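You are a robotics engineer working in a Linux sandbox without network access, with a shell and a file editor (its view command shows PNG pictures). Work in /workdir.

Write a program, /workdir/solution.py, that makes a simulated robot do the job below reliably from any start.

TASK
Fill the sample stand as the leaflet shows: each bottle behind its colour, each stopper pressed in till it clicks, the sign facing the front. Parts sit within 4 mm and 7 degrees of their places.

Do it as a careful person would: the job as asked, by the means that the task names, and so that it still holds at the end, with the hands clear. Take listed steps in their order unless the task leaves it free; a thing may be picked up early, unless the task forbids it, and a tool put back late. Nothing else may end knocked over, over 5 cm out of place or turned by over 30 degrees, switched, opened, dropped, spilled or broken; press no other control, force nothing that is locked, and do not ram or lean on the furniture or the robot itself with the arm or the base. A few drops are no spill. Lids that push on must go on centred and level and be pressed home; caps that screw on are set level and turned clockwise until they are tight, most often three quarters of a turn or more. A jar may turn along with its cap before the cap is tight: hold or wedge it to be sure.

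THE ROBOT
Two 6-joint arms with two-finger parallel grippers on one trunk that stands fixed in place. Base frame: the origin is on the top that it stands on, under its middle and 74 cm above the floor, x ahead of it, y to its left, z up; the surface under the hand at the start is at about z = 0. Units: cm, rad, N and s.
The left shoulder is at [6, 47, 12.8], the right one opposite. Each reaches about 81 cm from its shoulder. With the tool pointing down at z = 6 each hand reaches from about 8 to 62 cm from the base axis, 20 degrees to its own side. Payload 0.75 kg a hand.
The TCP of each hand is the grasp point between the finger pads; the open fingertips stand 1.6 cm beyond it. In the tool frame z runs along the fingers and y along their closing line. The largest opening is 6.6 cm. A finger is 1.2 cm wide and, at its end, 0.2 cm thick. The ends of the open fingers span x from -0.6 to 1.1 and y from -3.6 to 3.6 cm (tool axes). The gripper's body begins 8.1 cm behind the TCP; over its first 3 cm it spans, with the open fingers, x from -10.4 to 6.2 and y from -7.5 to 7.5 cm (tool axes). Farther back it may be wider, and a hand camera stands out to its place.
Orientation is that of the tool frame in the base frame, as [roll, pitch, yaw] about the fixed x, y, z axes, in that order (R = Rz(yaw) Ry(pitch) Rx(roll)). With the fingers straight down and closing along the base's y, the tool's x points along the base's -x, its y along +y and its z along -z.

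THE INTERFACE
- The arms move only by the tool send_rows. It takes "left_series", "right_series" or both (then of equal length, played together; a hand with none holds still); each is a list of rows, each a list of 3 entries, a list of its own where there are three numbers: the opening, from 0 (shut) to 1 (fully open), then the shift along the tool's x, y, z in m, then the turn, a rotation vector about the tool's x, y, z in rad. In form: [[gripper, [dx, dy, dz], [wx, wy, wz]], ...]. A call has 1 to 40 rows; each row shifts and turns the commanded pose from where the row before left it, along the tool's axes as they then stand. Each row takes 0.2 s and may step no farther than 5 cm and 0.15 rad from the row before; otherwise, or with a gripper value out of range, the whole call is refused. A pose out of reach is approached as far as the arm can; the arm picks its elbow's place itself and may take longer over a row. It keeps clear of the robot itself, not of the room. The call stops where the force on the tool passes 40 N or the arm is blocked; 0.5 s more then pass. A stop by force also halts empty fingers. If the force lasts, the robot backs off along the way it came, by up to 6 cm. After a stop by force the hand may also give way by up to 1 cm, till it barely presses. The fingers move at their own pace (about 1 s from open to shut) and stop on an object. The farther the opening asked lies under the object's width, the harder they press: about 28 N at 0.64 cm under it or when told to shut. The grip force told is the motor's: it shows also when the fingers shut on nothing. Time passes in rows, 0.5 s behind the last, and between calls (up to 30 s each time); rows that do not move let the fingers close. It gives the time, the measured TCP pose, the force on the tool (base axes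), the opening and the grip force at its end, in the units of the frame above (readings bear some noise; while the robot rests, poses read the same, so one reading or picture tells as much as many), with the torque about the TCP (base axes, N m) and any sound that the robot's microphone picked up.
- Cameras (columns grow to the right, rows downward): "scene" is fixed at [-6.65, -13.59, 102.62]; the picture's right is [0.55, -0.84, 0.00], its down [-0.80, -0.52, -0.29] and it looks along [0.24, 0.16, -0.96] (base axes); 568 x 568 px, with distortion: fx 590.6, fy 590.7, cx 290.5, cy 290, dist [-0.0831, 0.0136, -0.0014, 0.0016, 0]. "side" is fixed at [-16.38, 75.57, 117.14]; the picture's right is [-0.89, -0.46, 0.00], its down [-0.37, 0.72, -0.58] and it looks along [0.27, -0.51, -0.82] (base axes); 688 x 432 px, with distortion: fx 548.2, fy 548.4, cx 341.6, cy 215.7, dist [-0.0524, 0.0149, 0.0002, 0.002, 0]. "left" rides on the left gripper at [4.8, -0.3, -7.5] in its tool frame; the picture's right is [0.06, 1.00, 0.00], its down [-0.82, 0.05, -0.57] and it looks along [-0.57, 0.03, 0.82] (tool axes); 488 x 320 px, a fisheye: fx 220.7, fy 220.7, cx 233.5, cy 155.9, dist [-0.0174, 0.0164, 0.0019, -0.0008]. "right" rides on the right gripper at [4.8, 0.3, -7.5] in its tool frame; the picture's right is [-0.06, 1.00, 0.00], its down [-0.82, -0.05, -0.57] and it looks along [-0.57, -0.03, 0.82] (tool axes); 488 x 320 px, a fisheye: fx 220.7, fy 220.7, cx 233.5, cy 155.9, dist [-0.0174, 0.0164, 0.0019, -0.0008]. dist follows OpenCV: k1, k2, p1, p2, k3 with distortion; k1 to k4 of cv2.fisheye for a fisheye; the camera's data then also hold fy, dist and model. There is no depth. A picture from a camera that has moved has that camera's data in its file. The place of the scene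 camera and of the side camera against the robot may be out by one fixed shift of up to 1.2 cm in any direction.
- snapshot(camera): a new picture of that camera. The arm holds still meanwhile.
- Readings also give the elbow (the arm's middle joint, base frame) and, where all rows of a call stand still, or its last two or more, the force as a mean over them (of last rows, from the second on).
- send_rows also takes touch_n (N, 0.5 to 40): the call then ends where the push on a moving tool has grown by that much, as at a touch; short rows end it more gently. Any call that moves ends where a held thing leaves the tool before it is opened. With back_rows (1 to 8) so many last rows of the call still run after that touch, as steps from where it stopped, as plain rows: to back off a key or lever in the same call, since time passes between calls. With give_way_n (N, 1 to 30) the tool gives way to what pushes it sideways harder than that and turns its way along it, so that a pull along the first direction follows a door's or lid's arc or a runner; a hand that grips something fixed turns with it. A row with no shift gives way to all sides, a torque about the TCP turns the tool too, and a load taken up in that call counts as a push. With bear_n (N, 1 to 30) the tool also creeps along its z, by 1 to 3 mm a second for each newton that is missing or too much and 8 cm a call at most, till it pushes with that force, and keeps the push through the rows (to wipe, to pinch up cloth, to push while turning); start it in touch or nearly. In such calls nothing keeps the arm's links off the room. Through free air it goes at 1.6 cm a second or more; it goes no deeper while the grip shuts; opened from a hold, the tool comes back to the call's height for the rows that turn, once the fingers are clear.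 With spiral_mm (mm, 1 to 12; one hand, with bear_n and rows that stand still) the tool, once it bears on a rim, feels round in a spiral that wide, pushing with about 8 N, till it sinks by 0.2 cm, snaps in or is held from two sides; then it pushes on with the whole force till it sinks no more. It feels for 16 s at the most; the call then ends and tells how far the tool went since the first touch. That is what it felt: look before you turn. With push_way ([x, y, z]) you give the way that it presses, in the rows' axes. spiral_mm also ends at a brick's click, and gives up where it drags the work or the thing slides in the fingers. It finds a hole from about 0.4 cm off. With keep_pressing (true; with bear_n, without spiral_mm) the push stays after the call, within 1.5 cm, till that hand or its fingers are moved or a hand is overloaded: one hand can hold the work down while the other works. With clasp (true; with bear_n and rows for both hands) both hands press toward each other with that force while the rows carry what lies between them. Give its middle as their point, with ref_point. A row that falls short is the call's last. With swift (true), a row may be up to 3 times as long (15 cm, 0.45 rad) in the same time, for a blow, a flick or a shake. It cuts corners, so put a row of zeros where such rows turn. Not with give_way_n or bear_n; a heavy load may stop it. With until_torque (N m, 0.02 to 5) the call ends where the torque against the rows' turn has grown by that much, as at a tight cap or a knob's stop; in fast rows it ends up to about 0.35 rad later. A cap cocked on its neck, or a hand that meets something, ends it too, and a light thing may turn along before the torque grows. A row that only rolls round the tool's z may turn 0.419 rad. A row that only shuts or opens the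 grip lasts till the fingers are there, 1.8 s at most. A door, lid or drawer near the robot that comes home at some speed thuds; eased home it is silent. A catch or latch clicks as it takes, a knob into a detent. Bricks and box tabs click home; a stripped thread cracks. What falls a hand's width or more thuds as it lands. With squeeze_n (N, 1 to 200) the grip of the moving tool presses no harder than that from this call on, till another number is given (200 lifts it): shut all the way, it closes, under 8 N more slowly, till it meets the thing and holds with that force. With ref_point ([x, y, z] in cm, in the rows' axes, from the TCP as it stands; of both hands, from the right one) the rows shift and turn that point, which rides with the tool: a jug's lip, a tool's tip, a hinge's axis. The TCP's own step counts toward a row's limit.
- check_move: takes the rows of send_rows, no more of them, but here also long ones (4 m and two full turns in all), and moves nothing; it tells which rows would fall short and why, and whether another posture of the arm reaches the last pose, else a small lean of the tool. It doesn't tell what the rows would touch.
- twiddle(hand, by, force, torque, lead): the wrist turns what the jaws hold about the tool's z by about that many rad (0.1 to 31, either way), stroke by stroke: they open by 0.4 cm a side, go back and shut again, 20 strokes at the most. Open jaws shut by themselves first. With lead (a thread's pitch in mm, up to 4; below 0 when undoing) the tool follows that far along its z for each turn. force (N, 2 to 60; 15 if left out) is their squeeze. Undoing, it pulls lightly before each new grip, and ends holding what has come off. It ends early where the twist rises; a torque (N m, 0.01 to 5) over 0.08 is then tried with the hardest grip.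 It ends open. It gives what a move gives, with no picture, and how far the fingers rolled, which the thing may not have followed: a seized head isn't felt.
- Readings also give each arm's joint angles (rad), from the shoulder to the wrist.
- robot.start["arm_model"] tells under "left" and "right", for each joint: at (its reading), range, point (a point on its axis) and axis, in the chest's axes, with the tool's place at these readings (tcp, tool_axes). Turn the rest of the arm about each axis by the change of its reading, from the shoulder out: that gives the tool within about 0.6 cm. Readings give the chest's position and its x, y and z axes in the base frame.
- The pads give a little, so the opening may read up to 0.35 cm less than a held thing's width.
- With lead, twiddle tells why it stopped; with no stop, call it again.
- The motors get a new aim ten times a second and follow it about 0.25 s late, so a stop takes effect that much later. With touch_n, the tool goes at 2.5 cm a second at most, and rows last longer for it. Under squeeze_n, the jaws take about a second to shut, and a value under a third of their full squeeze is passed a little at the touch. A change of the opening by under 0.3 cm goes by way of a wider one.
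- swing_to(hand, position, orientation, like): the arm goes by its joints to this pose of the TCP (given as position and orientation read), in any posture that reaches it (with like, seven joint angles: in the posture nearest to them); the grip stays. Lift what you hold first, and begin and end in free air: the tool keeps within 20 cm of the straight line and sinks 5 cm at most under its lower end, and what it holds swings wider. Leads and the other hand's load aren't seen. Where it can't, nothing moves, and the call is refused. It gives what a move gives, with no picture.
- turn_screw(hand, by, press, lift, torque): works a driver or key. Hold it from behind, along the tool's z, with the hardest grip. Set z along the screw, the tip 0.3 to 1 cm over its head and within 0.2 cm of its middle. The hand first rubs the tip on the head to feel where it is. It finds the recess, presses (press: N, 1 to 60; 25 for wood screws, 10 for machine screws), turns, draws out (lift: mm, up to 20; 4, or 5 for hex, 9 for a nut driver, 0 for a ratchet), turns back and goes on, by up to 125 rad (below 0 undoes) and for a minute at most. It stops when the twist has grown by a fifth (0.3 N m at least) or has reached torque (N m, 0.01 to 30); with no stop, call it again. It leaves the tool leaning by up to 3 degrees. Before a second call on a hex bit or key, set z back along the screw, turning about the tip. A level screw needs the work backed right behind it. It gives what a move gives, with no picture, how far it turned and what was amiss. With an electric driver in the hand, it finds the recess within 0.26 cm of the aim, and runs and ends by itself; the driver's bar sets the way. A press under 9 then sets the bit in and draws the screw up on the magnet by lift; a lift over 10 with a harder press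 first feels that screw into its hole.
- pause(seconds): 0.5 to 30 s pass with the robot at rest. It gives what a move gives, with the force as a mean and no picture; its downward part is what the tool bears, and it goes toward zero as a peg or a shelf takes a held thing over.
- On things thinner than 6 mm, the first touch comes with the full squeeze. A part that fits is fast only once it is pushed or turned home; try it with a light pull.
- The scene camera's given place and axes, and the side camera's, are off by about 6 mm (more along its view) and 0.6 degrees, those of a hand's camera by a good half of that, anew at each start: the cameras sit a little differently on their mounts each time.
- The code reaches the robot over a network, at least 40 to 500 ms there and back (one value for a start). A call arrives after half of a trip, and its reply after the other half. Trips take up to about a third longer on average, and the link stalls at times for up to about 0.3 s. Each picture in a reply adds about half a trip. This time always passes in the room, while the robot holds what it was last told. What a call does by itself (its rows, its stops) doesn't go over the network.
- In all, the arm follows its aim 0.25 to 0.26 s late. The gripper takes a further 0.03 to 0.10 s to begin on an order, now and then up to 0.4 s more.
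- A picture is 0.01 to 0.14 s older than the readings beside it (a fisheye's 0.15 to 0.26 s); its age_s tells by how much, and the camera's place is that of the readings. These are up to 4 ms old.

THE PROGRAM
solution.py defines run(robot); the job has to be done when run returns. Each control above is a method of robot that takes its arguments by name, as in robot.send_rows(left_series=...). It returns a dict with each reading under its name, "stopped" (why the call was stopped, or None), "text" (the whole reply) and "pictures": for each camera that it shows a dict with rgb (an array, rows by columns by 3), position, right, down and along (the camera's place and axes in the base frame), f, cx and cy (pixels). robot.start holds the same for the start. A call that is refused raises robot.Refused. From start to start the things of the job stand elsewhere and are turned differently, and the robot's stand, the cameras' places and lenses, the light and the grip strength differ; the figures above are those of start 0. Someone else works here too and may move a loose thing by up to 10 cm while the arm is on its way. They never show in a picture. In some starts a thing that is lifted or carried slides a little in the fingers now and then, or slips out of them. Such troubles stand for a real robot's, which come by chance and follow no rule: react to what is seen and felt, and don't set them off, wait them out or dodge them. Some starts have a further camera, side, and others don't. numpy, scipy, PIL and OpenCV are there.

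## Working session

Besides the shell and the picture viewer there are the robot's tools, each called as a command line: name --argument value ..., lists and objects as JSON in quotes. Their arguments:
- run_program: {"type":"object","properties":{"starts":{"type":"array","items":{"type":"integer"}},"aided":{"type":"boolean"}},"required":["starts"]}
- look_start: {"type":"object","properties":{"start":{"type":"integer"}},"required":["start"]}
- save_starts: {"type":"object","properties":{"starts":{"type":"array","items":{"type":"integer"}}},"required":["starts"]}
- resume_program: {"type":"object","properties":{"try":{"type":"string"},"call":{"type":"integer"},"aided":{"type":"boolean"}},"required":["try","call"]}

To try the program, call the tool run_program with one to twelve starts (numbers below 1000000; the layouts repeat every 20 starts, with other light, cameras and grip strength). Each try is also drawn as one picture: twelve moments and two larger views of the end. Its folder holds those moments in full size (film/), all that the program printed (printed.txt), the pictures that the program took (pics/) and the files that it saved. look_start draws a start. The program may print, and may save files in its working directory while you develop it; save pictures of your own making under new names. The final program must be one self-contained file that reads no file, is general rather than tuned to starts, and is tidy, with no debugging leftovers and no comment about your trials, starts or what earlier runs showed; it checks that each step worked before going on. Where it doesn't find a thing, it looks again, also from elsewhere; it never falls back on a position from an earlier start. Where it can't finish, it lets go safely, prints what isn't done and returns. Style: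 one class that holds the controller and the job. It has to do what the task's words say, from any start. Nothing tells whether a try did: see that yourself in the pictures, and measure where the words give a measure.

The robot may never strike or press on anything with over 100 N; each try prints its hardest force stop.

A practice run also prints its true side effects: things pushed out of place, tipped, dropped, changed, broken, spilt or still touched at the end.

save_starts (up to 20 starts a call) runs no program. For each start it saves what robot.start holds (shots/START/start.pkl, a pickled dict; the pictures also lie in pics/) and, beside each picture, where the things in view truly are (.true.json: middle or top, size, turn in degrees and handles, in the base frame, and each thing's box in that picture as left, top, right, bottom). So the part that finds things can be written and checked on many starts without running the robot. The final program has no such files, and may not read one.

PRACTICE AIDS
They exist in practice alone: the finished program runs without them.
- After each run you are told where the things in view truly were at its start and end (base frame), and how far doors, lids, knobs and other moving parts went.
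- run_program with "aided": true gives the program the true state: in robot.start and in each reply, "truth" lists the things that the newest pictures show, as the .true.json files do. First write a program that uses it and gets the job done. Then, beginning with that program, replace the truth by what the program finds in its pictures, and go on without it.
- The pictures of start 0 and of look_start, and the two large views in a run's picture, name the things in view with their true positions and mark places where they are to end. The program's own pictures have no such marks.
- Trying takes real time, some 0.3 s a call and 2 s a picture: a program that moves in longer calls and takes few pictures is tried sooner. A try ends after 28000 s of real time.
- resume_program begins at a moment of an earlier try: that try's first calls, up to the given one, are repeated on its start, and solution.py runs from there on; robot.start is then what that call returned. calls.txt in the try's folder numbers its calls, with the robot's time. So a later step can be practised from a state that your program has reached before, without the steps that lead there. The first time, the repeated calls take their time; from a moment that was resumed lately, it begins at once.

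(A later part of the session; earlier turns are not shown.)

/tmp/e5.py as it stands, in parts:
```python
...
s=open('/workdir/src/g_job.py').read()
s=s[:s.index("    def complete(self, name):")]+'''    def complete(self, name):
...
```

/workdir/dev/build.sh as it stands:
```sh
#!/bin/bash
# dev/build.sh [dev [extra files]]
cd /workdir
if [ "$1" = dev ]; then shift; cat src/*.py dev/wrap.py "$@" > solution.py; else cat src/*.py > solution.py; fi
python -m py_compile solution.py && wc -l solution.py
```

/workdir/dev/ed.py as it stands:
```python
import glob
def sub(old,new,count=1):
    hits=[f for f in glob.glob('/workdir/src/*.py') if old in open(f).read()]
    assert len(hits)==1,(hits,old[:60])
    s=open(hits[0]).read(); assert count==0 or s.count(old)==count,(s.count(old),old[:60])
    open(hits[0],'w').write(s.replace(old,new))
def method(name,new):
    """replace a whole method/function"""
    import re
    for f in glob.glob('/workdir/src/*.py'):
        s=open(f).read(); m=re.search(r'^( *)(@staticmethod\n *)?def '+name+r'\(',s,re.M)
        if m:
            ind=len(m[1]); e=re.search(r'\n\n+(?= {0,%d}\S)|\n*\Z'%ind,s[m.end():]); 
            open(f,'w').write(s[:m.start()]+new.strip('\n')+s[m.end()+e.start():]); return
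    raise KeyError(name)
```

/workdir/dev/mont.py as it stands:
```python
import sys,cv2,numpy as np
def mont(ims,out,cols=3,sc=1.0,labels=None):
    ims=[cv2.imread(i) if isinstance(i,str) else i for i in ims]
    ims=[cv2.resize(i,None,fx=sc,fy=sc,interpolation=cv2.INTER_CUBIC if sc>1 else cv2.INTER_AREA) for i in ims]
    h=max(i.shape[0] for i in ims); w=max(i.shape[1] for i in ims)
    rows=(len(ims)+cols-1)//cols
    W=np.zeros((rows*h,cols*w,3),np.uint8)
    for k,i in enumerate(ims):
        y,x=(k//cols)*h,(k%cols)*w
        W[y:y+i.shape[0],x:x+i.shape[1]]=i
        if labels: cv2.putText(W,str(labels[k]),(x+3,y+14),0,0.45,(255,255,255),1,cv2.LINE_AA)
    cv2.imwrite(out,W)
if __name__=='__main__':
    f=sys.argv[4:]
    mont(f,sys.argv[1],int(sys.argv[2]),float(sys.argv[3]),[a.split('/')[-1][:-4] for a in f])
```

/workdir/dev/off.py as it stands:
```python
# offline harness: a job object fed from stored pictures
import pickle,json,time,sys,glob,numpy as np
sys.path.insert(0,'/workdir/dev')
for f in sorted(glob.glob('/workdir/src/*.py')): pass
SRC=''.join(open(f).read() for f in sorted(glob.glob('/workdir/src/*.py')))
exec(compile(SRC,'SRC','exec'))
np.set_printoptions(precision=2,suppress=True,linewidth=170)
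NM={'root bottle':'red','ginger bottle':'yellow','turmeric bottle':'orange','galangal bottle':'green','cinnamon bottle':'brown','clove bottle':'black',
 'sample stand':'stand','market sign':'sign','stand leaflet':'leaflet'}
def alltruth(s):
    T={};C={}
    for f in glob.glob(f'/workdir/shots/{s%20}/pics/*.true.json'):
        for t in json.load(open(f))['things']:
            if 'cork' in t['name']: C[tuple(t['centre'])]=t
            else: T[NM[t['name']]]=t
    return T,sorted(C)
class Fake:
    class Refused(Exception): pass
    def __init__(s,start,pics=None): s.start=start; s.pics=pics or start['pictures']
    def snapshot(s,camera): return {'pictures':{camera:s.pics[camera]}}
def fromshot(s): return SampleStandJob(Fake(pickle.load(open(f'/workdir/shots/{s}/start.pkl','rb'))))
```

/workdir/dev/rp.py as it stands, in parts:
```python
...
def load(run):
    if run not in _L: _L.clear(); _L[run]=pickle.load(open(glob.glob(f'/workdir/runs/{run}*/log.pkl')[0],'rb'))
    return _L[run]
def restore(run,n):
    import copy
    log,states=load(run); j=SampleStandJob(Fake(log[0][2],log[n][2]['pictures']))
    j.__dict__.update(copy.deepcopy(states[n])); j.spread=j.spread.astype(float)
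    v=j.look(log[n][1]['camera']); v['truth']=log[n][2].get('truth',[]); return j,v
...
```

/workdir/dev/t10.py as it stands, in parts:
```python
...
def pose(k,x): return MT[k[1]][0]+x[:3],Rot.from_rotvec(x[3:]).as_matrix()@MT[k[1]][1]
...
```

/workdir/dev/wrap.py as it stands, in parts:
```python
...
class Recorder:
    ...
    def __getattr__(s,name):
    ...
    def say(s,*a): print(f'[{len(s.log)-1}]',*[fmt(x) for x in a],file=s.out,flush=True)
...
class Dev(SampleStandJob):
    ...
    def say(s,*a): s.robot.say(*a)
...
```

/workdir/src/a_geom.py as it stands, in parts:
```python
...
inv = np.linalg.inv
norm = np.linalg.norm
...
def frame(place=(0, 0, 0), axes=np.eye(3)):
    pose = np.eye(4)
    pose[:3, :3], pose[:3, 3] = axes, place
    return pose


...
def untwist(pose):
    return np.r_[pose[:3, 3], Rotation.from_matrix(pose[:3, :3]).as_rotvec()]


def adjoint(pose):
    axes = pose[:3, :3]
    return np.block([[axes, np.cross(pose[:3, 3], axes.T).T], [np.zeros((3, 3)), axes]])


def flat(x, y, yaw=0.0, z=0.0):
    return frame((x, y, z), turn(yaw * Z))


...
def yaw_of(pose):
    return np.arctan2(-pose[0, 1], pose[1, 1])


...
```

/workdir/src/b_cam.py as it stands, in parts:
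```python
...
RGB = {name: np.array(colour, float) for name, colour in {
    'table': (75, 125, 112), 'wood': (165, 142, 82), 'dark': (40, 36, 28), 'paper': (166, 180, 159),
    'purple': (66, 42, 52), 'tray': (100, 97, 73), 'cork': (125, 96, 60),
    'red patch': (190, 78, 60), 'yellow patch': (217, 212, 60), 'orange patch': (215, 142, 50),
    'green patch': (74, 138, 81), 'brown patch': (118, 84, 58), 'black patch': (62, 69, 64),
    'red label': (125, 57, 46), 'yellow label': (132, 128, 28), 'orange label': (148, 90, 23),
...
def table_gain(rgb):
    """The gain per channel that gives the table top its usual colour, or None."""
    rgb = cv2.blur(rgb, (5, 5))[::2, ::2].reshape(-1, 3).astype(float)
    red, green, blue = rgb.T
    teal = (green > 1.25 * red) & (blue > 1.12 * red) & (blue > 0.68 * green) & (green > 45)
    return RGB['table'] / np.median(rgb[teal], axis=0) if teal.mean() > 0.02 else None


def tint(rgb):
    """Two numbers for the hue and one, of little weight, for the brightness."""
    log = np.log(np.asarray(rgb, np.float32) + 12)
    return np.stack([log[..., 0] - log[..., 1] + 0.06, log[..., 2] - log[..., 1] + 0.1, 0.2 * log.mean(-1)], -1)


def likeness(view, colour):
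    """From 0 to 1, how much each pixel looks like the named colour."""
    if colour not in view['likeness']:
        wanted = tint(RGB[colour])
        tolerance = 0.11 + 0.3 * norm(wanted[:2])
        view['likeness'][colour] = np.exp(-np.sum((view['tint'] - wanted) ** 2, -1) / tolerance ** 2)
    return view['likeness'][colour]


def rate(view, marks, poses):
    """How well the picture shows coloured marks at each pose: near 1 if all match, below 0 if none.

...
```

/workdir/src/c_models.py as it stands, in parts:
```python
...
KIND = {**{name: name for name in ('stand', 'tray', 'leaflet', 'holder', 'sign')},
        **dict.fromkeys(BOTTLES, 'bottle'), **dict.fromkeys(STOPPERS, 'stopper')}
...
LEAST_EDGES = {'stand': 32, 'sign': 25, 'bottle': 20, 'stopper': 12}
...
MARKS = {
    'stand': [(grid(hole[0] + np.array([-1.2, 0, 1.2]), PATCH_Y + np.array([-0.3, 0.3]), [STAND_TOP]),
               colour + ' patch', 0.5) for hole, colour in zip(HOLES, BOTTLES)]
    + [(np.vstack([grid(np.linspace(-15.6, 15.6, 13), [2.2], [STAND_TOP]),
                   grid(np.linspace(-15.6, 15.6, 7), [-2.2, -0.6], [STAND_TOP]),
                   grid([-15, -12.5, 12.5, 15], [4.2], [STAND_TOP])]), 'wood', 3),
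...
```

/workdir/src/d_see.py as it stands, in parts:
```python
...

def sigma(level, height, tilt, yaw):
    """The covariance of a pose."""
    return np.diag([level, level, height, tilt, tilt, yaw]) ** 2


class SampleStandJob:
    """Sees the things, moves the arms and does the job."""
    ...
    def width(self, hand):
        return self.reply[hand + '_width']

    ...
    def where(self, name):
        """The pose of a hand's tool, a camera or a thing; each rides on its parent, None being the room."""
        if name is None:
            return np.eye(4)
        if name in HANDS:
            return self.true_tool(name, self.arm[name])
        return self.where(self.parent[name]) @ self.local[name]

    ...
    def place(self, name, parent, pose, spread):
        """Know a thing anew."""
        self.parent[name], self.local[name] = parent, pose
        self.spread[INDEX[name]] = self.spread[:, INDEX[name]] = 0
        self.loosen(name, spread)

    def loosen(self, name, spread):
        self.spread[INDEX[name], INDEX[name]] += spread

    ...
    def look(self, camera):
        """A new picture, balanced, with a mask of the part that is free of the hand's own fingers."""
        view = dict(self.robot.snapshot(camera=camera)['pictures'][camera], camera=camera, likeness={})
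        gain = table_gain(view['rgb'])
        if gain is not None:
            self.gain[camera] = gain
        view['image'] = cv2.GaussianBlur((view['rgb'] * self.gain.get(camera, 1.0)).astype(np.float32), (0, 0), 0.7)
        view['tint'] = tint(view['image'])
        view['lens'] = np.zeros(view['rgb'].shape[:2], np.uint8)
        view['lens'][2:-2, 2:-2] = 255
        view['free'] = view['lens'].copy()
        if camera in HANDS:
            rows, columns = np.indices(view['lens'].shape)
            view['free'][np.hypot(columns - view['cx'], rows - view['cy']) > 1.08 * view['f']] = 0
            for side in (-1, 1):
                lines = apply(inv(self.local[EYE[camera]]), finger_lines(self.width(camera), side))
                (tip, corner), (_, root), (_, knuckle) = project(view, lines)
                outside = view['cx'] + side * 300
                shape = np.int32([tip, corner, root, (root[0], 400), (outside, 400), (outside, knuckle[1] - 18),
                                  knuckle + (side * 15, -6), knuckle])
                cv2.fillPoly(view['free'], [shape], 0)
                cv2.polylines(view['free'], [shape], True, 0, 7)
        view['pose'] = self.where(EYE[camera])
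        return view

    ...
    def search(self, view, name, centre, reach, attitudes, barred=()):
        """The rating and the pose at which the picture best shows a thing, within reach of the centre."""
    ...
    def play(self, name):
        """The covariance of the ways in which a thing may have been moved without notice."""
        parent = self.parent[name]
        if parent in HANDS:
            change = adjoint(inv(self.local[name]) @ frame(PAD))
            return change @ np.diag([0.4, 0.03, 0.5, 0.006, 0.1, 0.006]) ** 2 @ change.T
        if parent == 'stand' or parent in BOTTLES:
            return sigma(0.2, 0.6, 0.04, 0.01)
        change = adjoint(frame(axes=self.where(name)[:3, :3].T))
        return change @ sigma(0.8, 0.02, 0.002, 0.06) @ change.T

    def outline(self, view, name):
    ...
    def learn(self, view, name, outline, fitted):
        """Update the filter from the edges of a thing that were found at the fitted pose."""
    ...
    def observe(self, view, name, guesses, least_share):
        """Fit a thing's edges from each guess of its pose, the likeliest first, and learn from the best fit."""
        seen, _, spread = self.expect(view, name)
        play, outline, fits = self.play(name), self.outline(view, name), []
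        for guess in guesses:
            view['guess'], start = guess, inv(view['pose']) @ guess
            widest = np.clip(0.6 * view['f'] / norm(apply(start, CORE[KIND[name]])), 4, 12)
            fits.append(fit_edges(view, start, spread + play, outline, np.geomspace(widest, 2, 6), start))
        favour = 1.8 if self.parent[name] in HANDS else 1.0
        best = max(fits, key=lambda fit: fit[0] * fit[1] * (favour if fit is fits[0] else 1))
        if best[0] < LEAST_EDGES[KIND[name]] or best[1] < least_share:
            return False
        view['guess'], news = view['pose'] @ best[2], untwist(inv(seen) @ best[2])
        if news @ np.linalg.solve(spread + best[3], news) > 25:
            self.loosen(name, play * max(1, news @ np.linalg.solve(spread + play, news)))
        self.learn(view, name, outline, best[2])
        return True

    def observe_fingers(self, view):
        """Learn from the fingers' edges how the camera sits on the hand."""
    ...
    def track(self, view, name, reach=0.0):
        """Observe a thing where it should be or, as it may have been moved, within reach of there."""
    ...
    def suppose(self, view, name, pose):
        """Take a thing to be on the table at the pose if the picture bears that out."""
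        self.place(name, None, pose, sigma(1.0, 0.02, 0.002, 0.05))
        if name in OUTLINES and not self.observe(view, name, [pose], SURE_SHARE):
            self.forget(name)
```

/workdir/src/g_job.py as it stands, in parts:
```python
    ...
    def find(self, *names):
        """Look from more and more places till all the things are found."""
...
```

View /workdir/v/a.png

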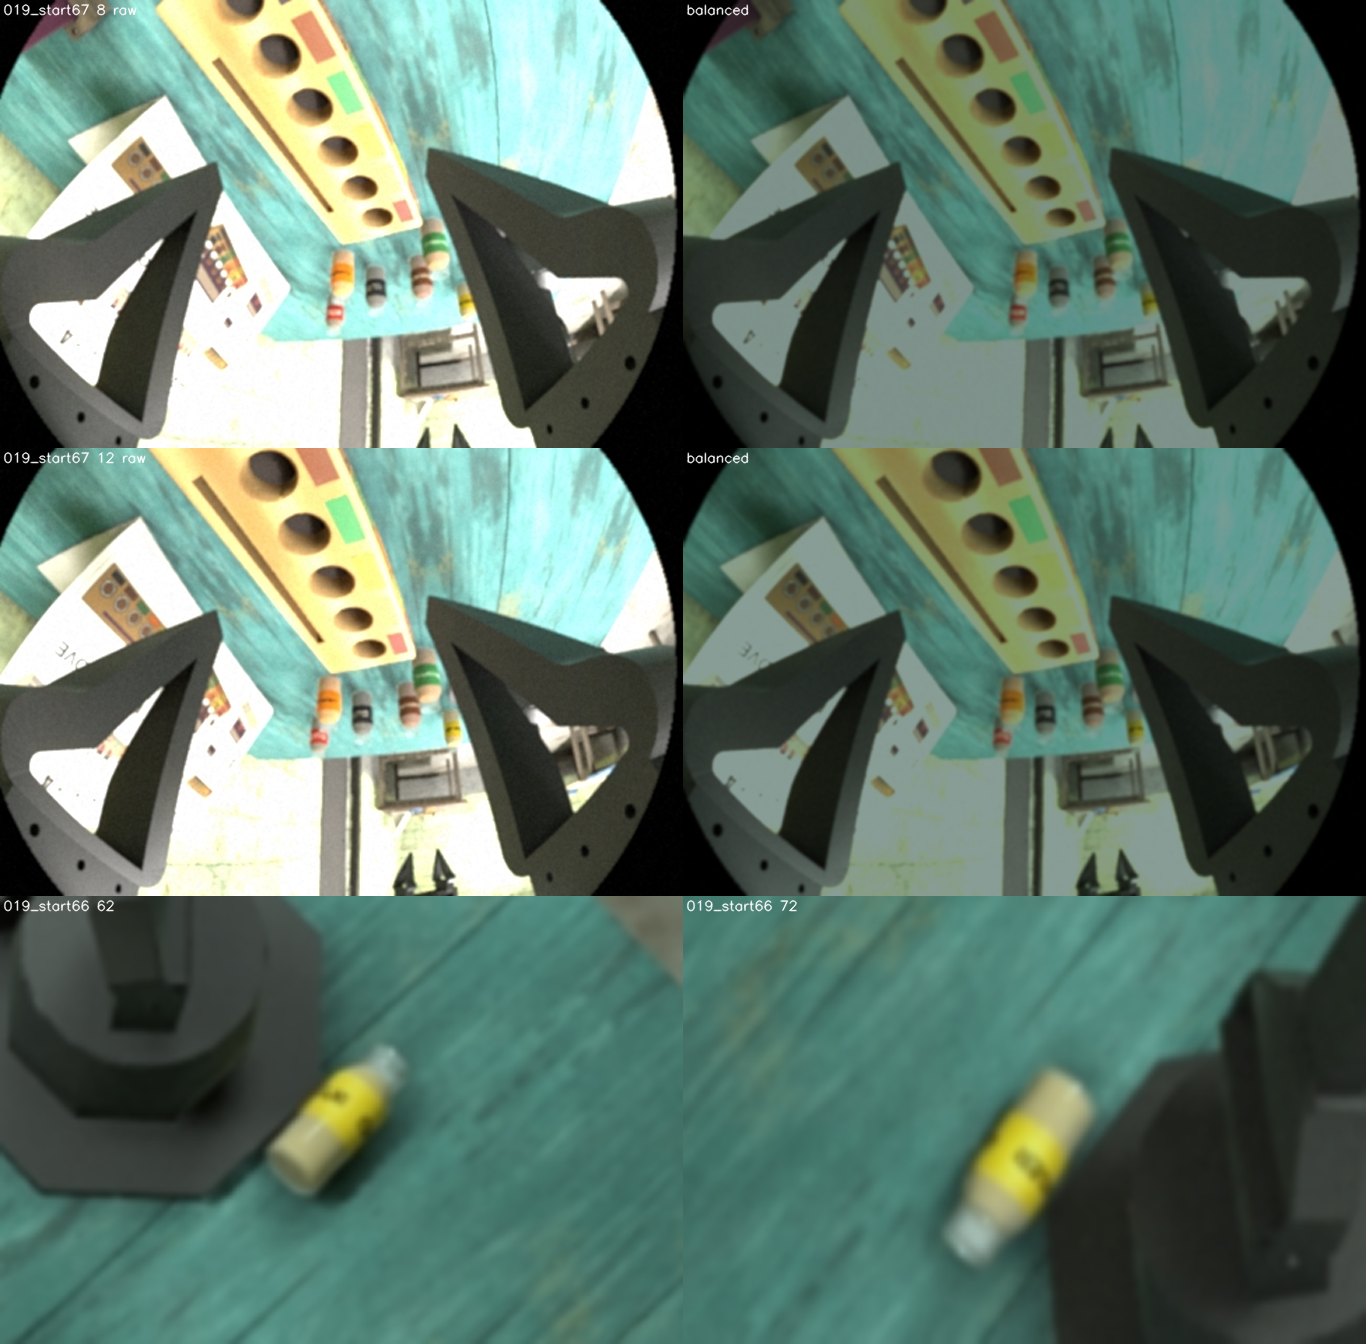

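```bash
cd /workdir && cat > /tmp/p.py <<'EOF'
exec(open('/workdir/dev/rp.py').read().split("if __name__")[0])
import os
for d in sorted(glob.glob('/workdir/runs/01[679]*')):
    run=os.path.basename(d); log,_=load(run); G={}
    for kind,k,r in log:
        if kind=='snapshot' and len(G.setdefault(k['camera'],[]))<8:
            g=table_gain(r['pictures'][k['camera']]['rgb'])
            if g is not None: G[k['camera']].append(g.mean())
    print(run,' '.join(f'{c[:2]} {np.min(v):.2f}-{np.max(v):.2f}' for c,v in sorted(G.items())))
log,_=load('019_start66')
for n in (55,56,57,58): print(n,log[n][0],log[n][2].get('left_position'),log[n][2].get('left_width'),log[n][2].get('t'))
EOF
python /tmp/p.py
```

```text
016_start40 le 0.73-0.93 ri 0.83-1.06 sc 0.84-0.84
016_start41 le 0.78-0.93 ri 0.76-0.92 sc 1.05-1.05
016_start42 le 0.76-1.00 ri 0.85-1.01 sc 0.93-0.94 si 0.91-0.93
016_start43 le 0.76-0.93 ri 0.75-0.96 sc 0.90-0.90 si 0.89-0.89
016_start44 le 0.91-0.99 ri 1.00-1.22 sc 1.05-1.05
016_start46 le 0.78-0.98 ri 0.81-0.93 sc 0.71-0.71 si 0.99-0.99
016_start47 le 0.79-1.02 ri 0.72-0.88 sc 1.03-1.03 si 0.89-0.89
016_start48 le 0.91-1.22 ri 0.82-1.08 sc 1.06-1.06
017_start43 le 0.76-0.93 ri 0.75-1.06 sc 0.90-0.91 si 0.89-0.89
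017_start47 le 0.82-1.04 ri 0.72-0.87 sc 1.03-1.03 si 0.89-0.89
017_start49 le 0.84-1.05 ri 0.83-1.15 sc 0.96-0.96 si 0.94-0.94
017_start50 le 0.89-1.04 ri 0.96-1.27 sc 0.98-0.98
017_start51 le 0.87-1.01 ri 0.85-1.09 sc 0.89-0.89 si 1.06-1.06
017_start52 le 0.75-0.90 ri 0.85-1.16 sc 0.95-0.95 si 1.04-1.04
017_start53 le 0.82-0.97 ri 0.79-0.91 sc 0.92-0.92
017_start54 le 0.66-0.86 ri 0.73-0.86 sc 0.80-0.80 si 0.80-0.80
017_start55 le 0.90-1.16 ri 0.91-1.11 sc 0.99-0.99 si 0.92-0.92
017_start56 le 0.67-0.79 ri 0.64-0.80 sc 0.67-0.67 si 0.74-0.74
017_start57 le 0.58-0.74 ri 0.73-0.86 sc 0.87-0.87 si 0.92-0.92
017_start58 le 0.87-1.02 ri 0.97-1.14 sc 0.80-0.80
019_start60 le 0.91-1.03 ri 0.88-1.08 sc 0.99-0.99
019_start61 le 0.74-0.95 ri 0.69-0.85 sc 0.73-0.73
019_start62 le 0.78-0.97 ri 0.62-0.77 sc 1.00-1.00
019_start63 le 0.96-1.15 ri 0.94-1.18 sc 1.14-1.15 si 1.28-1.28
019_start64 le 0.99-1.15 ri 1.01-1.22 sc 1.00-1.00 si 1.32-1.32
019_start65 le 0.70-0.80 ri 0.91-1.20 sc 0.83-0.83 si 0.83-0.83
019_start66 le 0.83-1.00 ri 0.77-0.94 sc 0.90-0.91 si 0.98-0.98
019_start67 ri 0.54-0.67 sc 1.07-1.07 si 1.01-1.01
019_start68 le 0.72-0.87 ri 0.61-0.82 sc 0.78-0.78 si 0.78-0.78
019_start69 le 1.16-1.34 ri 0.92-1.08 sc 0.99-0.99
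019_start70 le 0.82-0.97 ri 0.75-1.03 sc 0.93-0.93
019_start71 le 0.86-1.05 ri 0.94-1.16 sc 0.92-0.92 si 1.10-1.10
55 send_rows [21.23, 40.47, 5.62] 3.26 157.6
56 send_rows [21.36, 40.44, 11.78] 3.26 160.3
57 send_rows [22.42, 31.77, 19.72] 0.0 163.1
58 send_rows [22.4, 31.85, 19.68] 2.0 164.8
```

```bash
cd /workdir && cat > /tmp/e1.py <<'EOF'
exec(open('/workdir/dev/ed.py').read())
method('likeness','''
def likeness(view, colour):
    """From 0 to 1, how much each pixel looks like the named colour; a burnt-out channel may be brighter."""
    if colour not in view['likeness']:
        image, burnt, wanted = view['image'], view['burnt'], tint(RGB[colour])
        light = np.sum(image * ~burnt, -1) / (~burnt @ RGB[colour] + 1)
        shown = tint(np.maximum(image, burnt * light[..., None] * RGB[colour]))
        tolerance = 0.11 + 0.3 * norm(wanted[:2])
        view['likeness'][colour] = np.exp(-np.sum((shown - wanted) ** 2, -1) / tolerance ** 2)
    return view['likeness'][colour]
''')
sub("""        view['tint'] = tint(view['image'])
""","""        view['burnt'] = cv2.blur(view['rgb'], (3, 3)) > 245
""")
sub('''def sigma(level, height, tilt, yaw):
    """The covariance of a pose."""
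    return np.diag([level, level, height, tilt, tilt, yaw]) ** 2
''','''def sigma(level, height, tilt, yaw, pose=np.eye(4)):
    """The covariance of a pose, in its own frame."""
    change = adjoint(frame(axes=pose[:3, :3].T))
    return change @ np.diag([level, level, height, tilt, tilt, yaw]) ** 2 @ change.T
''')
sub('''        change = adjoint(frame(axes=self.where(name)[:3, :3].T))
        return change @ sigma(0.8, 0.02, 0.002, 0.06) @ change.T
''','''        return sigma(0.8, 0.02, 0.002, 0.06, self.where(name))
''')
sub("""self.place(name, None, pose, sigma(1.0, 0.02, 0.002, 0.05))""","""self.place(name, None, pose, sigma(1.0, 0.02, 0.002, 0.05, pose))""")
EOF
python /tmp/e1.py; grep -n "'tint'" -r src; cat > /tmp/p.py <<'EOF'
exec(open('/workdir/dev/rp.py').read().split("if __name__")[0])
for n in (8,10,12,14,16,18):
    j,v=restore('019_start67',n); p=j.where('stand'); j.observe_fingers(v)
    att=[flat(0,0,yaw_of(p)+a) for a in np.arange(-1,1.01,.1)]
    r=j.search(v,'stand',p[:3,3],8,att); print(n,round(r[0],2),r[1][:2,3],j.track(v,'stand',8), rate(v,MARKS['stand'],j.where('stand')[None]),[ (c,round(float(rate(v,[(P,c,w)],j.where('stand')[None])[0]),2)) for P,c,w in MARKS['stand']])
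EOF
python /tmp/p.py;  python dev/rp.py 019_start66 2 0 367:stand,sign 2>&1 | tail -5
```

```text
8 0.74 [26.37 12.11] True [0.73] [('red patch', 0.93), ('yellow patch', 0.91), ('orange patch', 0.91), ('green patch', 0.95), ('brown patch', 0.89), ('black patch', 0.0), ('wood', 0.85), ('wood', -0.58), ('wood', 0.62)]
10 0.59 [26.37 13.63] True [0.58] [('red patch', 0.66), ('yellow patch', 0.8), ('orange patch', 0.77), ('green patch', 0.95), ('brown patch', 0.31), ('black patch', 0.0), ('wood', 0.65), ('wood', 0.39), ('wood', 0.4)]
12 0.65 [26.97 11.97] True [0.64] [('red patch', 0.91), ('yellow patch', 0.91), ('orange patch', 0.91), ('green patch', 0.95), ('brown patch', 0.58), ('black patch', 0.0), ('wood', 0.73), ('wood', -0.63), ('wood', 0.47)]
14 0.46 [26.98 11.81] True [0.49] [('red patch', 0.93), ('yellow patch', 0.91), ('orange patch', 0.26), ('green patch', 0.95), ('brown patch', 0.0), ('black patch', 0.0), ('wood', 0.64), ('wood', -0.7), ('wood', 0.35)]
16 0.71 [26.67 12.27] True [0.7] [('red patch', 0.91), ('yellow patch', 0.9), ('orange patch', 0.89), ('green patch', 0.97), ('brown patch', 0.81), ('black patch', 0.0), ('wood', 0.79), ('wood', -0.49), ('wood', 0.68)]
18 0.66 [26.22 11.07] True [0.76] [('red patch', 0.98), ('yellow patch', 0.93), ('orange patch', 0.94), ('green patch', 0.93), ('brown patch', 0.96), ('black patch', 0.0), ('wood', 0.89), ('wood', -0.68), ('wood', 0.7)]
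367 stand True
367 sign True
```

View /workdir/v/a.png

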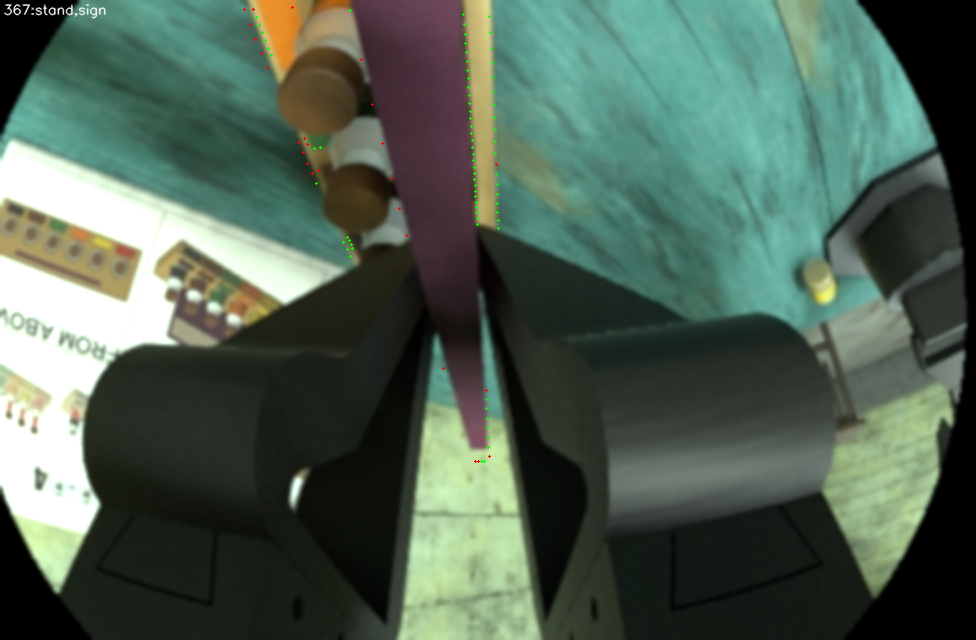

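```bash
cd /workdir && cat > /tmp/e1.py <<'EOF'
exec(open('/workdir/dev/ed.py').read())
sub('''        if best[0] < LEAST_EDGES[KIND[name]] or best[1] < least_share:
            return False
        view['guess'], news = view['pose'] @ best[2], untwist(inv(seen) @ best[2])
        if news @ np.linalg.solve(spread + best[3], news) > 25:
            self.loosen(name, play * max(1, news @ np.linalg.solve(spread + play, news)))
        self.learn(view, name, outline, best[2])
''','''        view['guess'], news = view['pose'] @ fitted, untwist(inv(seen) @ fitted)
        surprise = news @ np.linalg.solve(spread + left, news) > 25
        if good < LEAST_EDGES[KIND[name]] * (1.5 if surprise else 1) or share < least_share:
            return False
        if surprise:
            self.loosen(name, play * max(1, news @ np.linalg.solve(spread + play, news)))
        self.learn(view, name, outline, fitted)
''')
sub('''        best = max(fits, key=lambda fit''','''        good, share, fitted, left = max(fits, key=lambda fit''')
EOF
python /tmp/e1.py; cat > dev/drop.py <<'EOF'


# ---------------- forced drops (practice only)
DROP_P={'bottle':0.3,'stopper':0.4,'sign':0.0}
_reach=SampleStandJob.reach_any
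def _reach_any(s,hand,goals):
    if not hasattr(s,'rng'): s.rng=np.random.default_rng(int(abs(s.robot.start['left_position'][0])*1000)); s.dropped=[]
    n=s.load(hand)
    if n and n not in s.dropped:
        s.dropped.append(n)
        if s.rng.random()<DROP_P[KIND[n]]: s.robot.drop=(s.rng.uniform(0.1,0.9),s.width(hand),n)
    return _reach(s,hand,goals)
Dev.reach_any=_reach_any
Recorder.drop=None
def _send_rows(s,**k):
    call=Recorder.__getattr__(s,'send_rows')
    if not s.drop: return call(**k)
    (u,w,n),s.drop=s.drop,None; key=next(iter(k)); rows=k[key]; i=int(u*len(rows))
    r=call(**{key:rows[:i]+[[(w+1.5)/6.6]+x[1:] for x in rows[i:i+3]]+[[(w+1.5)/6.6,[0,0,0],[0,0,0]],[0,[0,0,0],[0,0,0]]]})
    s.say('FORCED DROP',n,'at',r[key.split('_')[0]+'_position'])
    return dict(r,stopped='the held thing left the tool')
Recorder.send_rows=_send_rows
def _find(s,*names):
    s.say('FIND',*names); SampleStandJob.find(s,*names)
Dev.find=_find
_look=Dev.look
def _look2(s,c):
    v=_look(s,c)
    if c=='scene':
        for t in s.robot.truth:
            z=t['centre'][2]
            if 'cork' in t['name'] and not(abs(z-2)<.1 and t['tilt']<5 or abs(z-9.8)<.2 and t['tilt']<5) or 'bottle' in t['name'] and t['tilt']>8: s.say('   LOOSE',t['name'],t['centre'],t['tilt'])
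    return v
Dev.look=_look2
EOF
dev/build.sh dev dev/drop.py
```

```text
1761 solution.py
```

run_program --starts '[67,72,73,74,75,76,77,78]' --aided true

```text
start 67: the program ran to its end; ended at 2230 s after 841 calls; force stops 0; side effects: none; picture: runs/020_start67/film.png
truly, at the start (base frame, cm): sample stand middle [27.3, 13.9, 2.0], turned -86.0 degrees; root bottle middle [41.3, 53.4, 4.1], turned 3.0 degrees; ginger bottle middle [15.8, 58.1, 4.1], turned -10.0 degrees; turmeric bottle middle [34.3, 38.7, 4.1], turned 0.0 degrees; galangal bottle middle [20.1, 35.3, 4.1], turned -19.0 degrees; cinnamon bottle middle [23.0, 44.0, 4.1], turned 2.0 degrees; clove bottle middle [30.8, 45.1, 4.1], turned -157.0 degrees; market sign middle [42.0, -17.0, 7.7], turned -90.0 degrees; cork stopper middle [25.2, -11.5, 2.0], turned -90.0 degrees; cork stopper middle [30.8, -11.5, 2.0], turned -90.0 degrees; cork stopper middle [25.2, -17.0, 2.0], turned -90.0 degrees; cork stopper middle [30.8, -17.0, 2.0], turned -90.0 degrees; cork stopper middle [25.2, -22.5, 2.0], turned -90.0 degrees; cork stopper middle [30.8, -22.5, 2.0], turned -90.0 degrees; stand leaflet middle [53.9, 24.4, 13.3], turned -100.0 degrees
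truly, at the end (base frame, cm): sample stand middle [27.3, 13.9, 2.0], turned -86.0 degrees; root bottle middle [25.8, 26.9, 5.5], turned 128.0 degrees; ginger bottle middle [26.2, 21.6, 5.5], turned -126.0 degrees; turmeric bottle middle [27.8, 36.0, 1.7], turned -114.0 degrees; galangal bottle middle [26.9, 11.3, 5.5], turned -47.0 degrees; cinnamon bottle middle [27.3, 6.0, 5.5], turned -100.0 degrees; clove bottle middle [27.6, 0.9, 5.5], turned 138.0 degrees; market sign middle [30.7, 14.0, 9.3], turned -86.0 degrees; cork stopper middle [25.2, -11.5, 2.7], turned -136.0 degrees; cork stopper middle [13.3, 8.2, 1.3], turned 60.0 degrees; cork stopper middle [16.4, -6.6, 1.3], turned -31.0 degrees; cork stopper middle [30.8, -17.0, 2.0], turned -90.0 degrees; cork stopper middle [26.2, 21.6, 9.8], turned 4.0 degrees; cork stopper middle [30.8, -22.6, 2.0], turned -108.0 degrees
not done: orange, stopper 1, stopper 3, stopper 4, stopper 5, stopper 6
troubles 32 pics 198 calls 842 real 3924 cpu 192

start 72: the program ran to its end; ended at 1328 s after 500 calls; force stops 0; side effects: ss stopper3 is still touched; picture: runs/020_start72/film.png
truly, at the start (base frame, cm): sample stand middle [35.4, 7.8, 2.0], turned 24.0 degrees; root bottle middle [52.8, 46.5, 4.1], turned 4.0 degrees; ginger bottle middle [18.6, 37.4, 4.1], turned -62.0 degrees; turmeric bottle middle [44.5, 27.7, 4.1], turned 12.0 degrees; galangal bottle middle [30.2, 39.8, 4.1], turned -23.0 degrees; cinnamon bottle middle [22.6, 28.6, 4.1], turned 2.0 degrees; clove bottle middle [33.5, 31.7, 4.1], turned 4.0 degrees; market sign middle [47.0, -27.0, 7.7], turned -90.0 degrees; cork stopper middle [30.2, -21.5, 2.0], turned -90.0 degrees; cork stopper middle [35.8,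 -21.5, 2.0], turned -90.0 degrees; cork stopper middle [30.2, -27.0, 2.0], turned -90.0 degrees; cork stopper middle [35.8, -27.0, 2.0], turned -90.0 degrees; cork stopper middle [30.2, -32.5, 2.0], turned -90.0 degrees; cork stopper middle [35.8, -32.5, 2.0], turned -90.0 degrees; stand leaflet middle [66.6, 2.8, 13.3], turned -88.0 degrees
truly, at the end (base frame, cm): sample stand middle [35.4, 7.8, 2.0], turned 24.0 degrees; root bottle middle [23.9, 1.9, 5.5], turned -61.0 degrees; ginger bottle middle [25.0, 39.7, 1.7], turned -167.0 degrees; turmeric bottle middle [33.3, 6.2, 5.5], turned 6.0 degrees; galangal bottle middle [38.1, 8.3, 5.5], turned 88.0 degrees; cinnamon bottle middle [42.8, 10.4, 5.5], turned 59.0 degrees; clove bottle middle [47.6, 12.6, 5.5], turned 43.0 degrees; market sign middle [47.0, -27.0, 7.7], turned -90.0 degrees; cork stopper middle [30.2, -21.5, 2.0], turned -90.0 degrees; cork stopper middle [35.8, -21.5, 2.0], turned -90.0 degrees; cork stopper middle [30.2, -27.0, 2.0], turned -90.0 degrees; cork stopper middle [28.5, -46.1, 28.0], turned -6.0 degrees; cork stopper middle [30.2, -32.5, 2.0], turned -90.0 degrees; cork stopper middle [23.9, 1.9, 9.8], turned -81.0 degrees
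not done: yellow, stopper 2, stopper 3, stopper 4, stopper 5, stopper 6, sign
troubles 16 pics 113 calls 501 real 2230 cpu 87

start 73: the program ran to its end; ended at 1185 s after 440 calls; force stops 0; side effects: ss turmeric is still touched; ss stopper3 is still touched; picture: runs/020_start73/film.png
truly, at the start (base frame, cm): sample stand middle [27.1, -2.0, 2.0], turned -96.0 degrees; root bottle middle [41.8, 34.8, 4.1], turned -6.0 degrees; ginger bottle middle [22.6, 36.7, 4.1], turned 176.0 degrees; turmeric bottle middle [27.2, 21.4, 4.1], turned 6.0 degrees; galangal bottle middle [16.3, 33.4, 4.1], turned -151.0 degrees; cinnamon bottle middle [15.7, 14.9, 4.1], turned -36.0 degrees; clove bottle middle [29.7, 30.3, 4.1], turned 5.0 degrees; market sign middle [37.0, -37.0, 7.7], turned -90.0 degrees; cork stopper middle [20.2, -31.5, 2.0], turned -90.0 degrees; cork stopper middle [25.8, -31.5, 2.0], turned -90.0 degrees; cork stopper middle [20.2, -37.0, 2.0], turned -90.0 degrees; cork stopper middle [25.8, -37.0, 2.0], turned -90.0 degrees; cork stopper middle [20.2, -42.5, 2.0], turned -90.0 degrees; cork stopper middle [25.8, -42.5, 2.0], turned -90.0 degrees; stand leaflet middle [52.0, 7.2, 13.3], turned -77.0 degrees
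truly, at the end (base frame, cm): sample stand middle [27.1, -1.7, 2.0], turned -96.0 degrees; root bottle middle [27.9, 11.2, 5.5], turned 33.0 degrees; ginger bottle middle [32.4, 20.8, 1.7], turned 18.0 degrees; turmeric bottle middle [25.6, -44.4, 24.2], turned -140.0 degrees; galangal bottle middle [26.1, -4.1, 5.5], turned -107.0 degrees; cinnamon bottle middle [25.7, -9.3, 5.5], turned -27.0 degrees; clove bottle middle [25.1, -14.5, 5.5], turned 19.0 degrees; market sign middle [37.0, -37.0, 7.7], turned -90.0 degrees; cork stopper middle [20.2, -31.5, 2.0], turned -90.0 degrees; cork stopper middle [25.8, -31.5, 2.0], turned -90.0 degrees; cork stopper middle [20.2, -37.0, 2.0], turned -90.0 degrees; cork stopper middle [27.7, -44.5, 29.3], turned 132.0 degrees; cork stopper middle [20.2, -42.5, 2.0], turned -90.0 degrees; cork stopper middle [27.9, 11.2, 9.8], turned 37.0 degrees
not done: yellow, stopper 2, stopper 3, stopper 4, stopper 5, stopper 6, sign
troubles 14 pics 114 calls 441 real 2135 cpu 138

start 74: the program ran to its end; ended at 1291 s after 492 calls; force stops 0; side effects: ss stopper4 is still touched; picture: runs/020_start74/film.png
truly, at the start (base frame, cm): sample stand middle [35.1, 9.6, 2.0], turned -105.0 degrees; root bottle middle [38.5, 56.1, 4.1], turned -3.0 degrees; ginger bottle middle [27.6, 51.5, 4.1], turned 22.0 degrees; turmeric bottle middle [37.9, 35.3, 4.1], turned -36.0 degrees; galangal bottle middle [35.1, 47.0, 4.1], turned -29.0 degrees; cinnamon bottle middle [25.4, 32.2, 4.1], turned -68.0 degrees; clove bottle middle [46.6, 46.0, 4.1], turned 90.0 degrees; market sign middle [47.0, -22.0, 7.7], turned -90.0 degrees; cork stopper middle [30.2, -16.5, 2.0], turned -90.0 degrees; cork stopper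 middle [35.8, -16.5, 2.0], turned -90.0 degrees; cork stopper middle [30.2, -22.0, 2.0], turned -90.0 degrees; cork stopper middle [35.8, -22.0, 2.0], turned -90.0 degrees; cork stopper middle [30.2, -27.5, 2.0], turned -90.0 degrees; cork stopper middle [35.8, -27.5, 2.0], turned -90.0 degrees; stand leaflet middle [61.2, 21.8, 13.3], turned -86.0 degrees
truly, at the end (base frame, cm): sample stand middle [34.8, 9.9, 2.0], turned -105.0 degrees; root bottle middle [37.7, 22.5, 5.5], turned -63.0 degrees; ginger bottle middle [36.3, 17.6, 5.5], turned -7.0 degrees; turmeric bottle middle [34.9, 12.4, 5.5], turned -96.0 degrees; galangal bottle middle [33.6, 7.4, 5.5], turned -118.0 degrees; cinnamon bottle middle [32.3, 2.6, 5.5], turned -118.0 degrees; clove bottle middle [46.1, -7.0, 1.7], turned -92.0 degrees; market sign middle [47.0, -22.0, 7.7], turned -90.0 degrees; cork stopper middle [30.2, -16.5, 2.0], turned -90.0 degrees; cork stopper middle [35.8, -16.5, 2.0], turned -90.0 degrees; cork stopper middle [30.2, -22.0, 2.0], turned -90.0 degrees; cork stopper middle [35.8, -22.0, 2.0], turned -90.0 degrees; cork stopper middle [29.4, 44.3, 29.1], turned -98.0 degrees; cork stopper middle [37.7, 22.5, 9.8], turned -141.0 degrees; stand leaflet middle [61.2, 21.8, 13.3], turned -86.0 degrees
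not done: black, stopper 2, stopper 3, stopper 4, stopper 5, stopper 6, sign
troubles 16 pics 111 calls 493 real 2251 cpu 95

start 75: the program ran to its end; ended at 1564 s after 622 calls; force stops 1, the hardest at 41 N; side effects: none; picture: runs/020_start75/film.png
truly, at the start (base frame, cm): sample stand middle [29.9, 17.1, 2.0], turned -133.0 degrees; root bottle middle [51.3, 53.5, 4.1], turned 7.0 degrees; ginger bottle middle [24.8, 51.9, 4.1], turned 25.0 degrees; turmeric bottle middle [46.2, 38.3, 4.1], turned 8.0 degrees; galangal bottle middle [22.4, 44.8, 4.1], turned 17.0 degrees; cinnamon bottle middle [30.1, 40.4, 4.1], turned -9.0 degrees; clove bottle middle [33.5, 50.0, 4.1], turned 40.0 degrees; market sign middle [47.0, -17.0, 7.7], turned -90.0 degrees; cork stopper middle [30.2, -11.5, 2.0], turned -90.0 degrees; cork stopper middle [35.8, -11.5, 2.0], turned -90.0 degrees; cork stopper middle [30.2, -17.0, 2.0], turned -90.0 degrees; cork stopper middle [35.8, -17.0, 2.0], turned -90.0 degrees; cork stopper middle [30.2, -22.5, 2.0], turned -90.0 degrees; cork stopper middle [35.8, -22.5, 2.0], turned -90.0 degrees; stand leaflet middle [63.0, 23.5, 13.3], turned -97.0 degrees
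truly, at the end (base frame, cm): sample stand middle [29.9, 17.1, 2.0], turned -133.0 degrees; root bottle middle [38.5, 26.9, 5.5], turned -36.0 degrees; ginger bottle middle [34.9, 23.1, 5.5], turned 27.0 degrees; turmeric bottle middle [48.8, 16.1, 1.7], turned -50.0 degrees; galangal bottle middle [27.8, 15.5, 5.5], turned -44.0 degrees; cinnamon bottle middle [28.9, 21.8, 8.1], turned -98.0 degrees; clove bottle middle [20.7, 7.9, 5.5], turned -33.0 degrees; market sign middle [32.6, 14.6, 9.3], turned -133.0 degrees; cork stopper middle [20.7, 7.9, 9.8], turned -73.0 degrees; cork stopper middle [35.8, -11.5, 2.0], turned -90.0 degrees; cork stopper middle [27.8, 15.5, 9.8], turned 17.0 degrees; cork stopper middle [35.8, -17.0, 2.0], turned -90.0 degrees; cork stopper middle [34.9, 23.1, 9.8], turned 77.0 degrees; cork stopper middle [38.5, 26.9, 9.8], turned 16.0 degrees
not done: orange, brown, stopper 3, stopper 5
troubles 14 pics 198 calls 623 real 2285 cpu 276

start 76: the program ran to its end; ended at 1091 s after 404 calls; force stops 0; side effects: none; picture: runs/020_start76/film.png
truly, at the start (base frame, cm): sample stand middle [30.7, -0.6, 2.0], turned -85.0 degrees; root bottle middle [38.1, 43.3, 4.1], turned -34.0 degrees; ginger bottle middle [31.6, 39.3, 4.1], turned -19.0 degrees; turmeric bottle middle [29.9, 25.5, 4.1], turned 30.0 degrees; galangal bottle middle [15.5, 31.7, 4.1], turned -151.0 degrees; cinnamon bottle middle [8.9, 11.8, 4.1], turned -13.0 degrees; clove bottle middle [37.9, 28.2, 4.1], turned 176.0 degrees; market sign middle [37.0, -32.0, 7.7], turned -90.0 degrees; cork stopper middle [20.2, -26.5, 2.0], turned -90.0 degrees; cork stopper middle [25.8, -26.5, 2.0], turned -90.0 degrees; cork stopper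 middle [20.2, -32.0, 2.0], turned -90.0 degrees; cork stopper middle [25.8, -32.0, 2.0], turned -90.0 degrees; cork stopper middle [20.2, -37.5, 2.0], turned -90.0 degrees; cork stopper middle [25.8, -37.5, 2.0], turned -90.0 degrees; stand leaflet middle [54.2, 8.8, 13.3], turned -81.0 degrees
truly, at the end (base frame, cm): sample stand middle [30.6, -0.4, 2.0], turned -85.0 degrees; root bottle middle [28.8, 12.4, 5.5], turned -89.0 degrees; ginger bottle middle [29.3, 7.4, 5.5], turned -75.0 degrees; turmeric bottle middle [33.3, 15.7, 5.7], turned -15.0 degrees; galangal bottle middle [15.1, 38.6, 1.7], turned 155.0 degrees; cinnamon bottle middle [30.7, -8.2, 5.5], turned -21.0 degrees; clove bottle middle [18.0, 4.8, 1.7], turned 95.0 degrees; market sign middle [34.2, 0.0, 9.3], turned -85.0 degrees; cork stopper middle [20.2, -26.5, 2.0], turned -90.0 degrees; cork stopper middle [30.7, -8.2, 9.8], turned -86.0 degrees; cork stopper middle [20.2, -32.0, 2.0], turned -90.0 degrees; cork stopper middle [25.8, -32.0, 2.0], turned -90.0 degrees; cork stopper middle [29.3, 7.4, 9.8], turned 156.0 degrees; cork stopper middle [28.8, 12.4, 9.8], turned 21.0 degrees
not done: orange, green, black, stopper 3, stopper 4, stopper 6
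troubles 21 pics 122 calls 405 real 1718 cpu 230

start 77: the program ran to its end; ended at 95 s after 34 calls; force stops 0; side effects: none; picture: runs/020_start77/film.png
truly, at the start (base frame, cm): sample stand middle [35.6, 4.4, 2.0], turned -111.0 degrees; root bottle middle [50.3, 49.7, 4.1], turned -14.0 degrees; ginger bottle middle [19.7, 42.0, 4.1], turned -32.0 degrees; turmeric bottle middle [33.5, 25.5, 4.1], turned 8.0 degrees; galangal bottle middle [35.4, 32.0, 4.1], turned 4.0 degrees; cinnamon bottle middle [19.0, 27.0, 4.1], turned 153.0 degrees; clove bottle middle [41.9, 36.5, 4.1], turned 108.0 degrees; market sign middle [47.0, -27.0, 7.7], turned -90.0 degrees; cork stopper middle [30.2, -21.5, 2.0], turned -90.0 degrees; cork stopper middle [35.8, -21.5, 2.0], turned -90.0 degrees; cork stopper middle [30.2, -27.0, 2.0], turned -90.0 degrees; cork stopper middle [35.8, -27.0, 2.0], turned -90.0 degrees; cork stopper middle [30.2, -32.5, 2.0], turned -90.0 degrees; cork stopper middle [35.8, -32.5, 2.0], turned -90.0 degrees; stand leaflet middle [62.9, 20.6, 13.3], turned -102.0 degrees
truly, at the end (base frame, cm): sample stand middle [35.6, 4.4, 2.0], turned -111.0 degrees; root bottle middle [50.3, 49.7, 4.1], turned -14.0 degrees; ginger bottle middle [19.7, 42.0, 4.1], turned -32.0 degrees; turmeric bottle middle [33.5, 25.5, 4.1], turned 8.0 degrees; galangal bottle middle [35.4, 32.0, 4.1], turned 4.0 degrees; cinnamon bottle middle [19.0, 27.0, 4.1], turned 153.0 degrees; clove bottle middle [41.9, 36.5, 4.1], turned 108.0 degrees; market sign middle [47.0, -27.0, 7.7], turned -90.0 degrees; cork stopper middle [30.2, -21.5, 2.0], turned -90.0 degrees; cork stopper middle [35.8, -21.5, 2.0], turned -90.0 degrees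; cork stopper middle [30.2, -27.0, 2.0], turned -90.0 degrees; cork stopper middle [35.8, -27.0, 2.0], turned -90.0 degrees; cork stopper middle [30.2, -32.5, 2.0], turned -90.0 degrees; cork stopper middle [35.8, -32.5, 2.0], turned -90.0 degrees
not done: red, yellow, orange, green, brown, black, stopper 1, stopper 2, stopper 3, stopper 4, stopper 5, stopper 6, sign
troubles 2 pics 16 calls 35 real 182 cpu 20

start 78: the program ran to its end; ended at 1327 s after 520 calls; force stops 0; side effects: none; picture: runs/020_start78/film.png
truly, at the start (base frame, cm): sample stand middle [26.0, 8.4, 2.0], turned 89.0 degrees; root bottle middle [41.9, 34.3, 4.1], turned 24.0 degrees; ginger bottle middle [25.1, 45.5, 4.1], turned -30.0 degrees; turmeric bottle middle [32.1, 29.1, 4.1], turned -36.0 degrees; galangal bottle middle [18.3, 36.3, 4.1], turned -5.0 degrees; cinnamon bottle middle [38.4, 24.7, 4.1], turned 41.0 degrees; clove bottle middle [34.8, 39.3, 4.1], turned 12.0 degrees; market sign middle [42.0, -27.0, 7.7], turned -90.0 degrees; cork stopper middle [25.2, -21.5, 2.0], turned -90.0 degrees; cork stopper middle [30.8, -21.5, 2.0], turned -90.0 degrees; cork stopper middle [25.2, -27.0, 2.0], turned -90.0 degrees; cork stopper middle [30.8, -27.0, 2.0], turned -90.0 degrees; cork stopper middle [25.2, -32.5, 2.0], turned -90.0 degrees; cork stopper middle [30.8, -32.5, 2.0], turned -90.0 degrees; stand leaflet middle [60.1, 8.6, 13.3], turned -85.0 degrees
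truly, at the end (base frame, cm): sample stand middle [26.0, 8.4, 2.0], turned 89.0 degrees; root bottle middle [41.9, 34.3, 4.1], turned 24.0 degrees; ginger bottle middle [26.6, 0.6, 5.5], turned -106.0 degrees; turmeric bottle middle [27.1, 30.5, 1.7], turned -128.0 degrees; galangal bottle middle [13.6, 61.7, 1.7], turned 119.0 degrees; cinnamon bottle middle [26.8, 16.3, 5.5], turned 24.0 degrees; clove bottle middle [26.9, 21.3, 5.5], turned -49.0 degrees; market sign middle [22.4, 8.5, 9.3], turned 89.0 degrees; cork stopper middle [26.9, 21.3, 9.8], turned -151.0 degrees; cork stopper middle [26.8, 16.3, 9.8], turned -16.0 degrees; cork stopper middle [25.2, -27.0, 2.0], turned -90.0 degrees; cork stopper middle [30.8, -27.0, 2.0], turned -90.0 degrees; cork stopper middle [-1.1, -35.2, 1.4], turned -18.0 degrees; cork stopper middle [30.8, -32.5, 2.0], turned -90.0 degrees
not done: red, orange, green, stopper 1, stopper 2, stopper 3, stopper 4
troubles 30 pics 167 calls 521 real 1878 cpu 248
```

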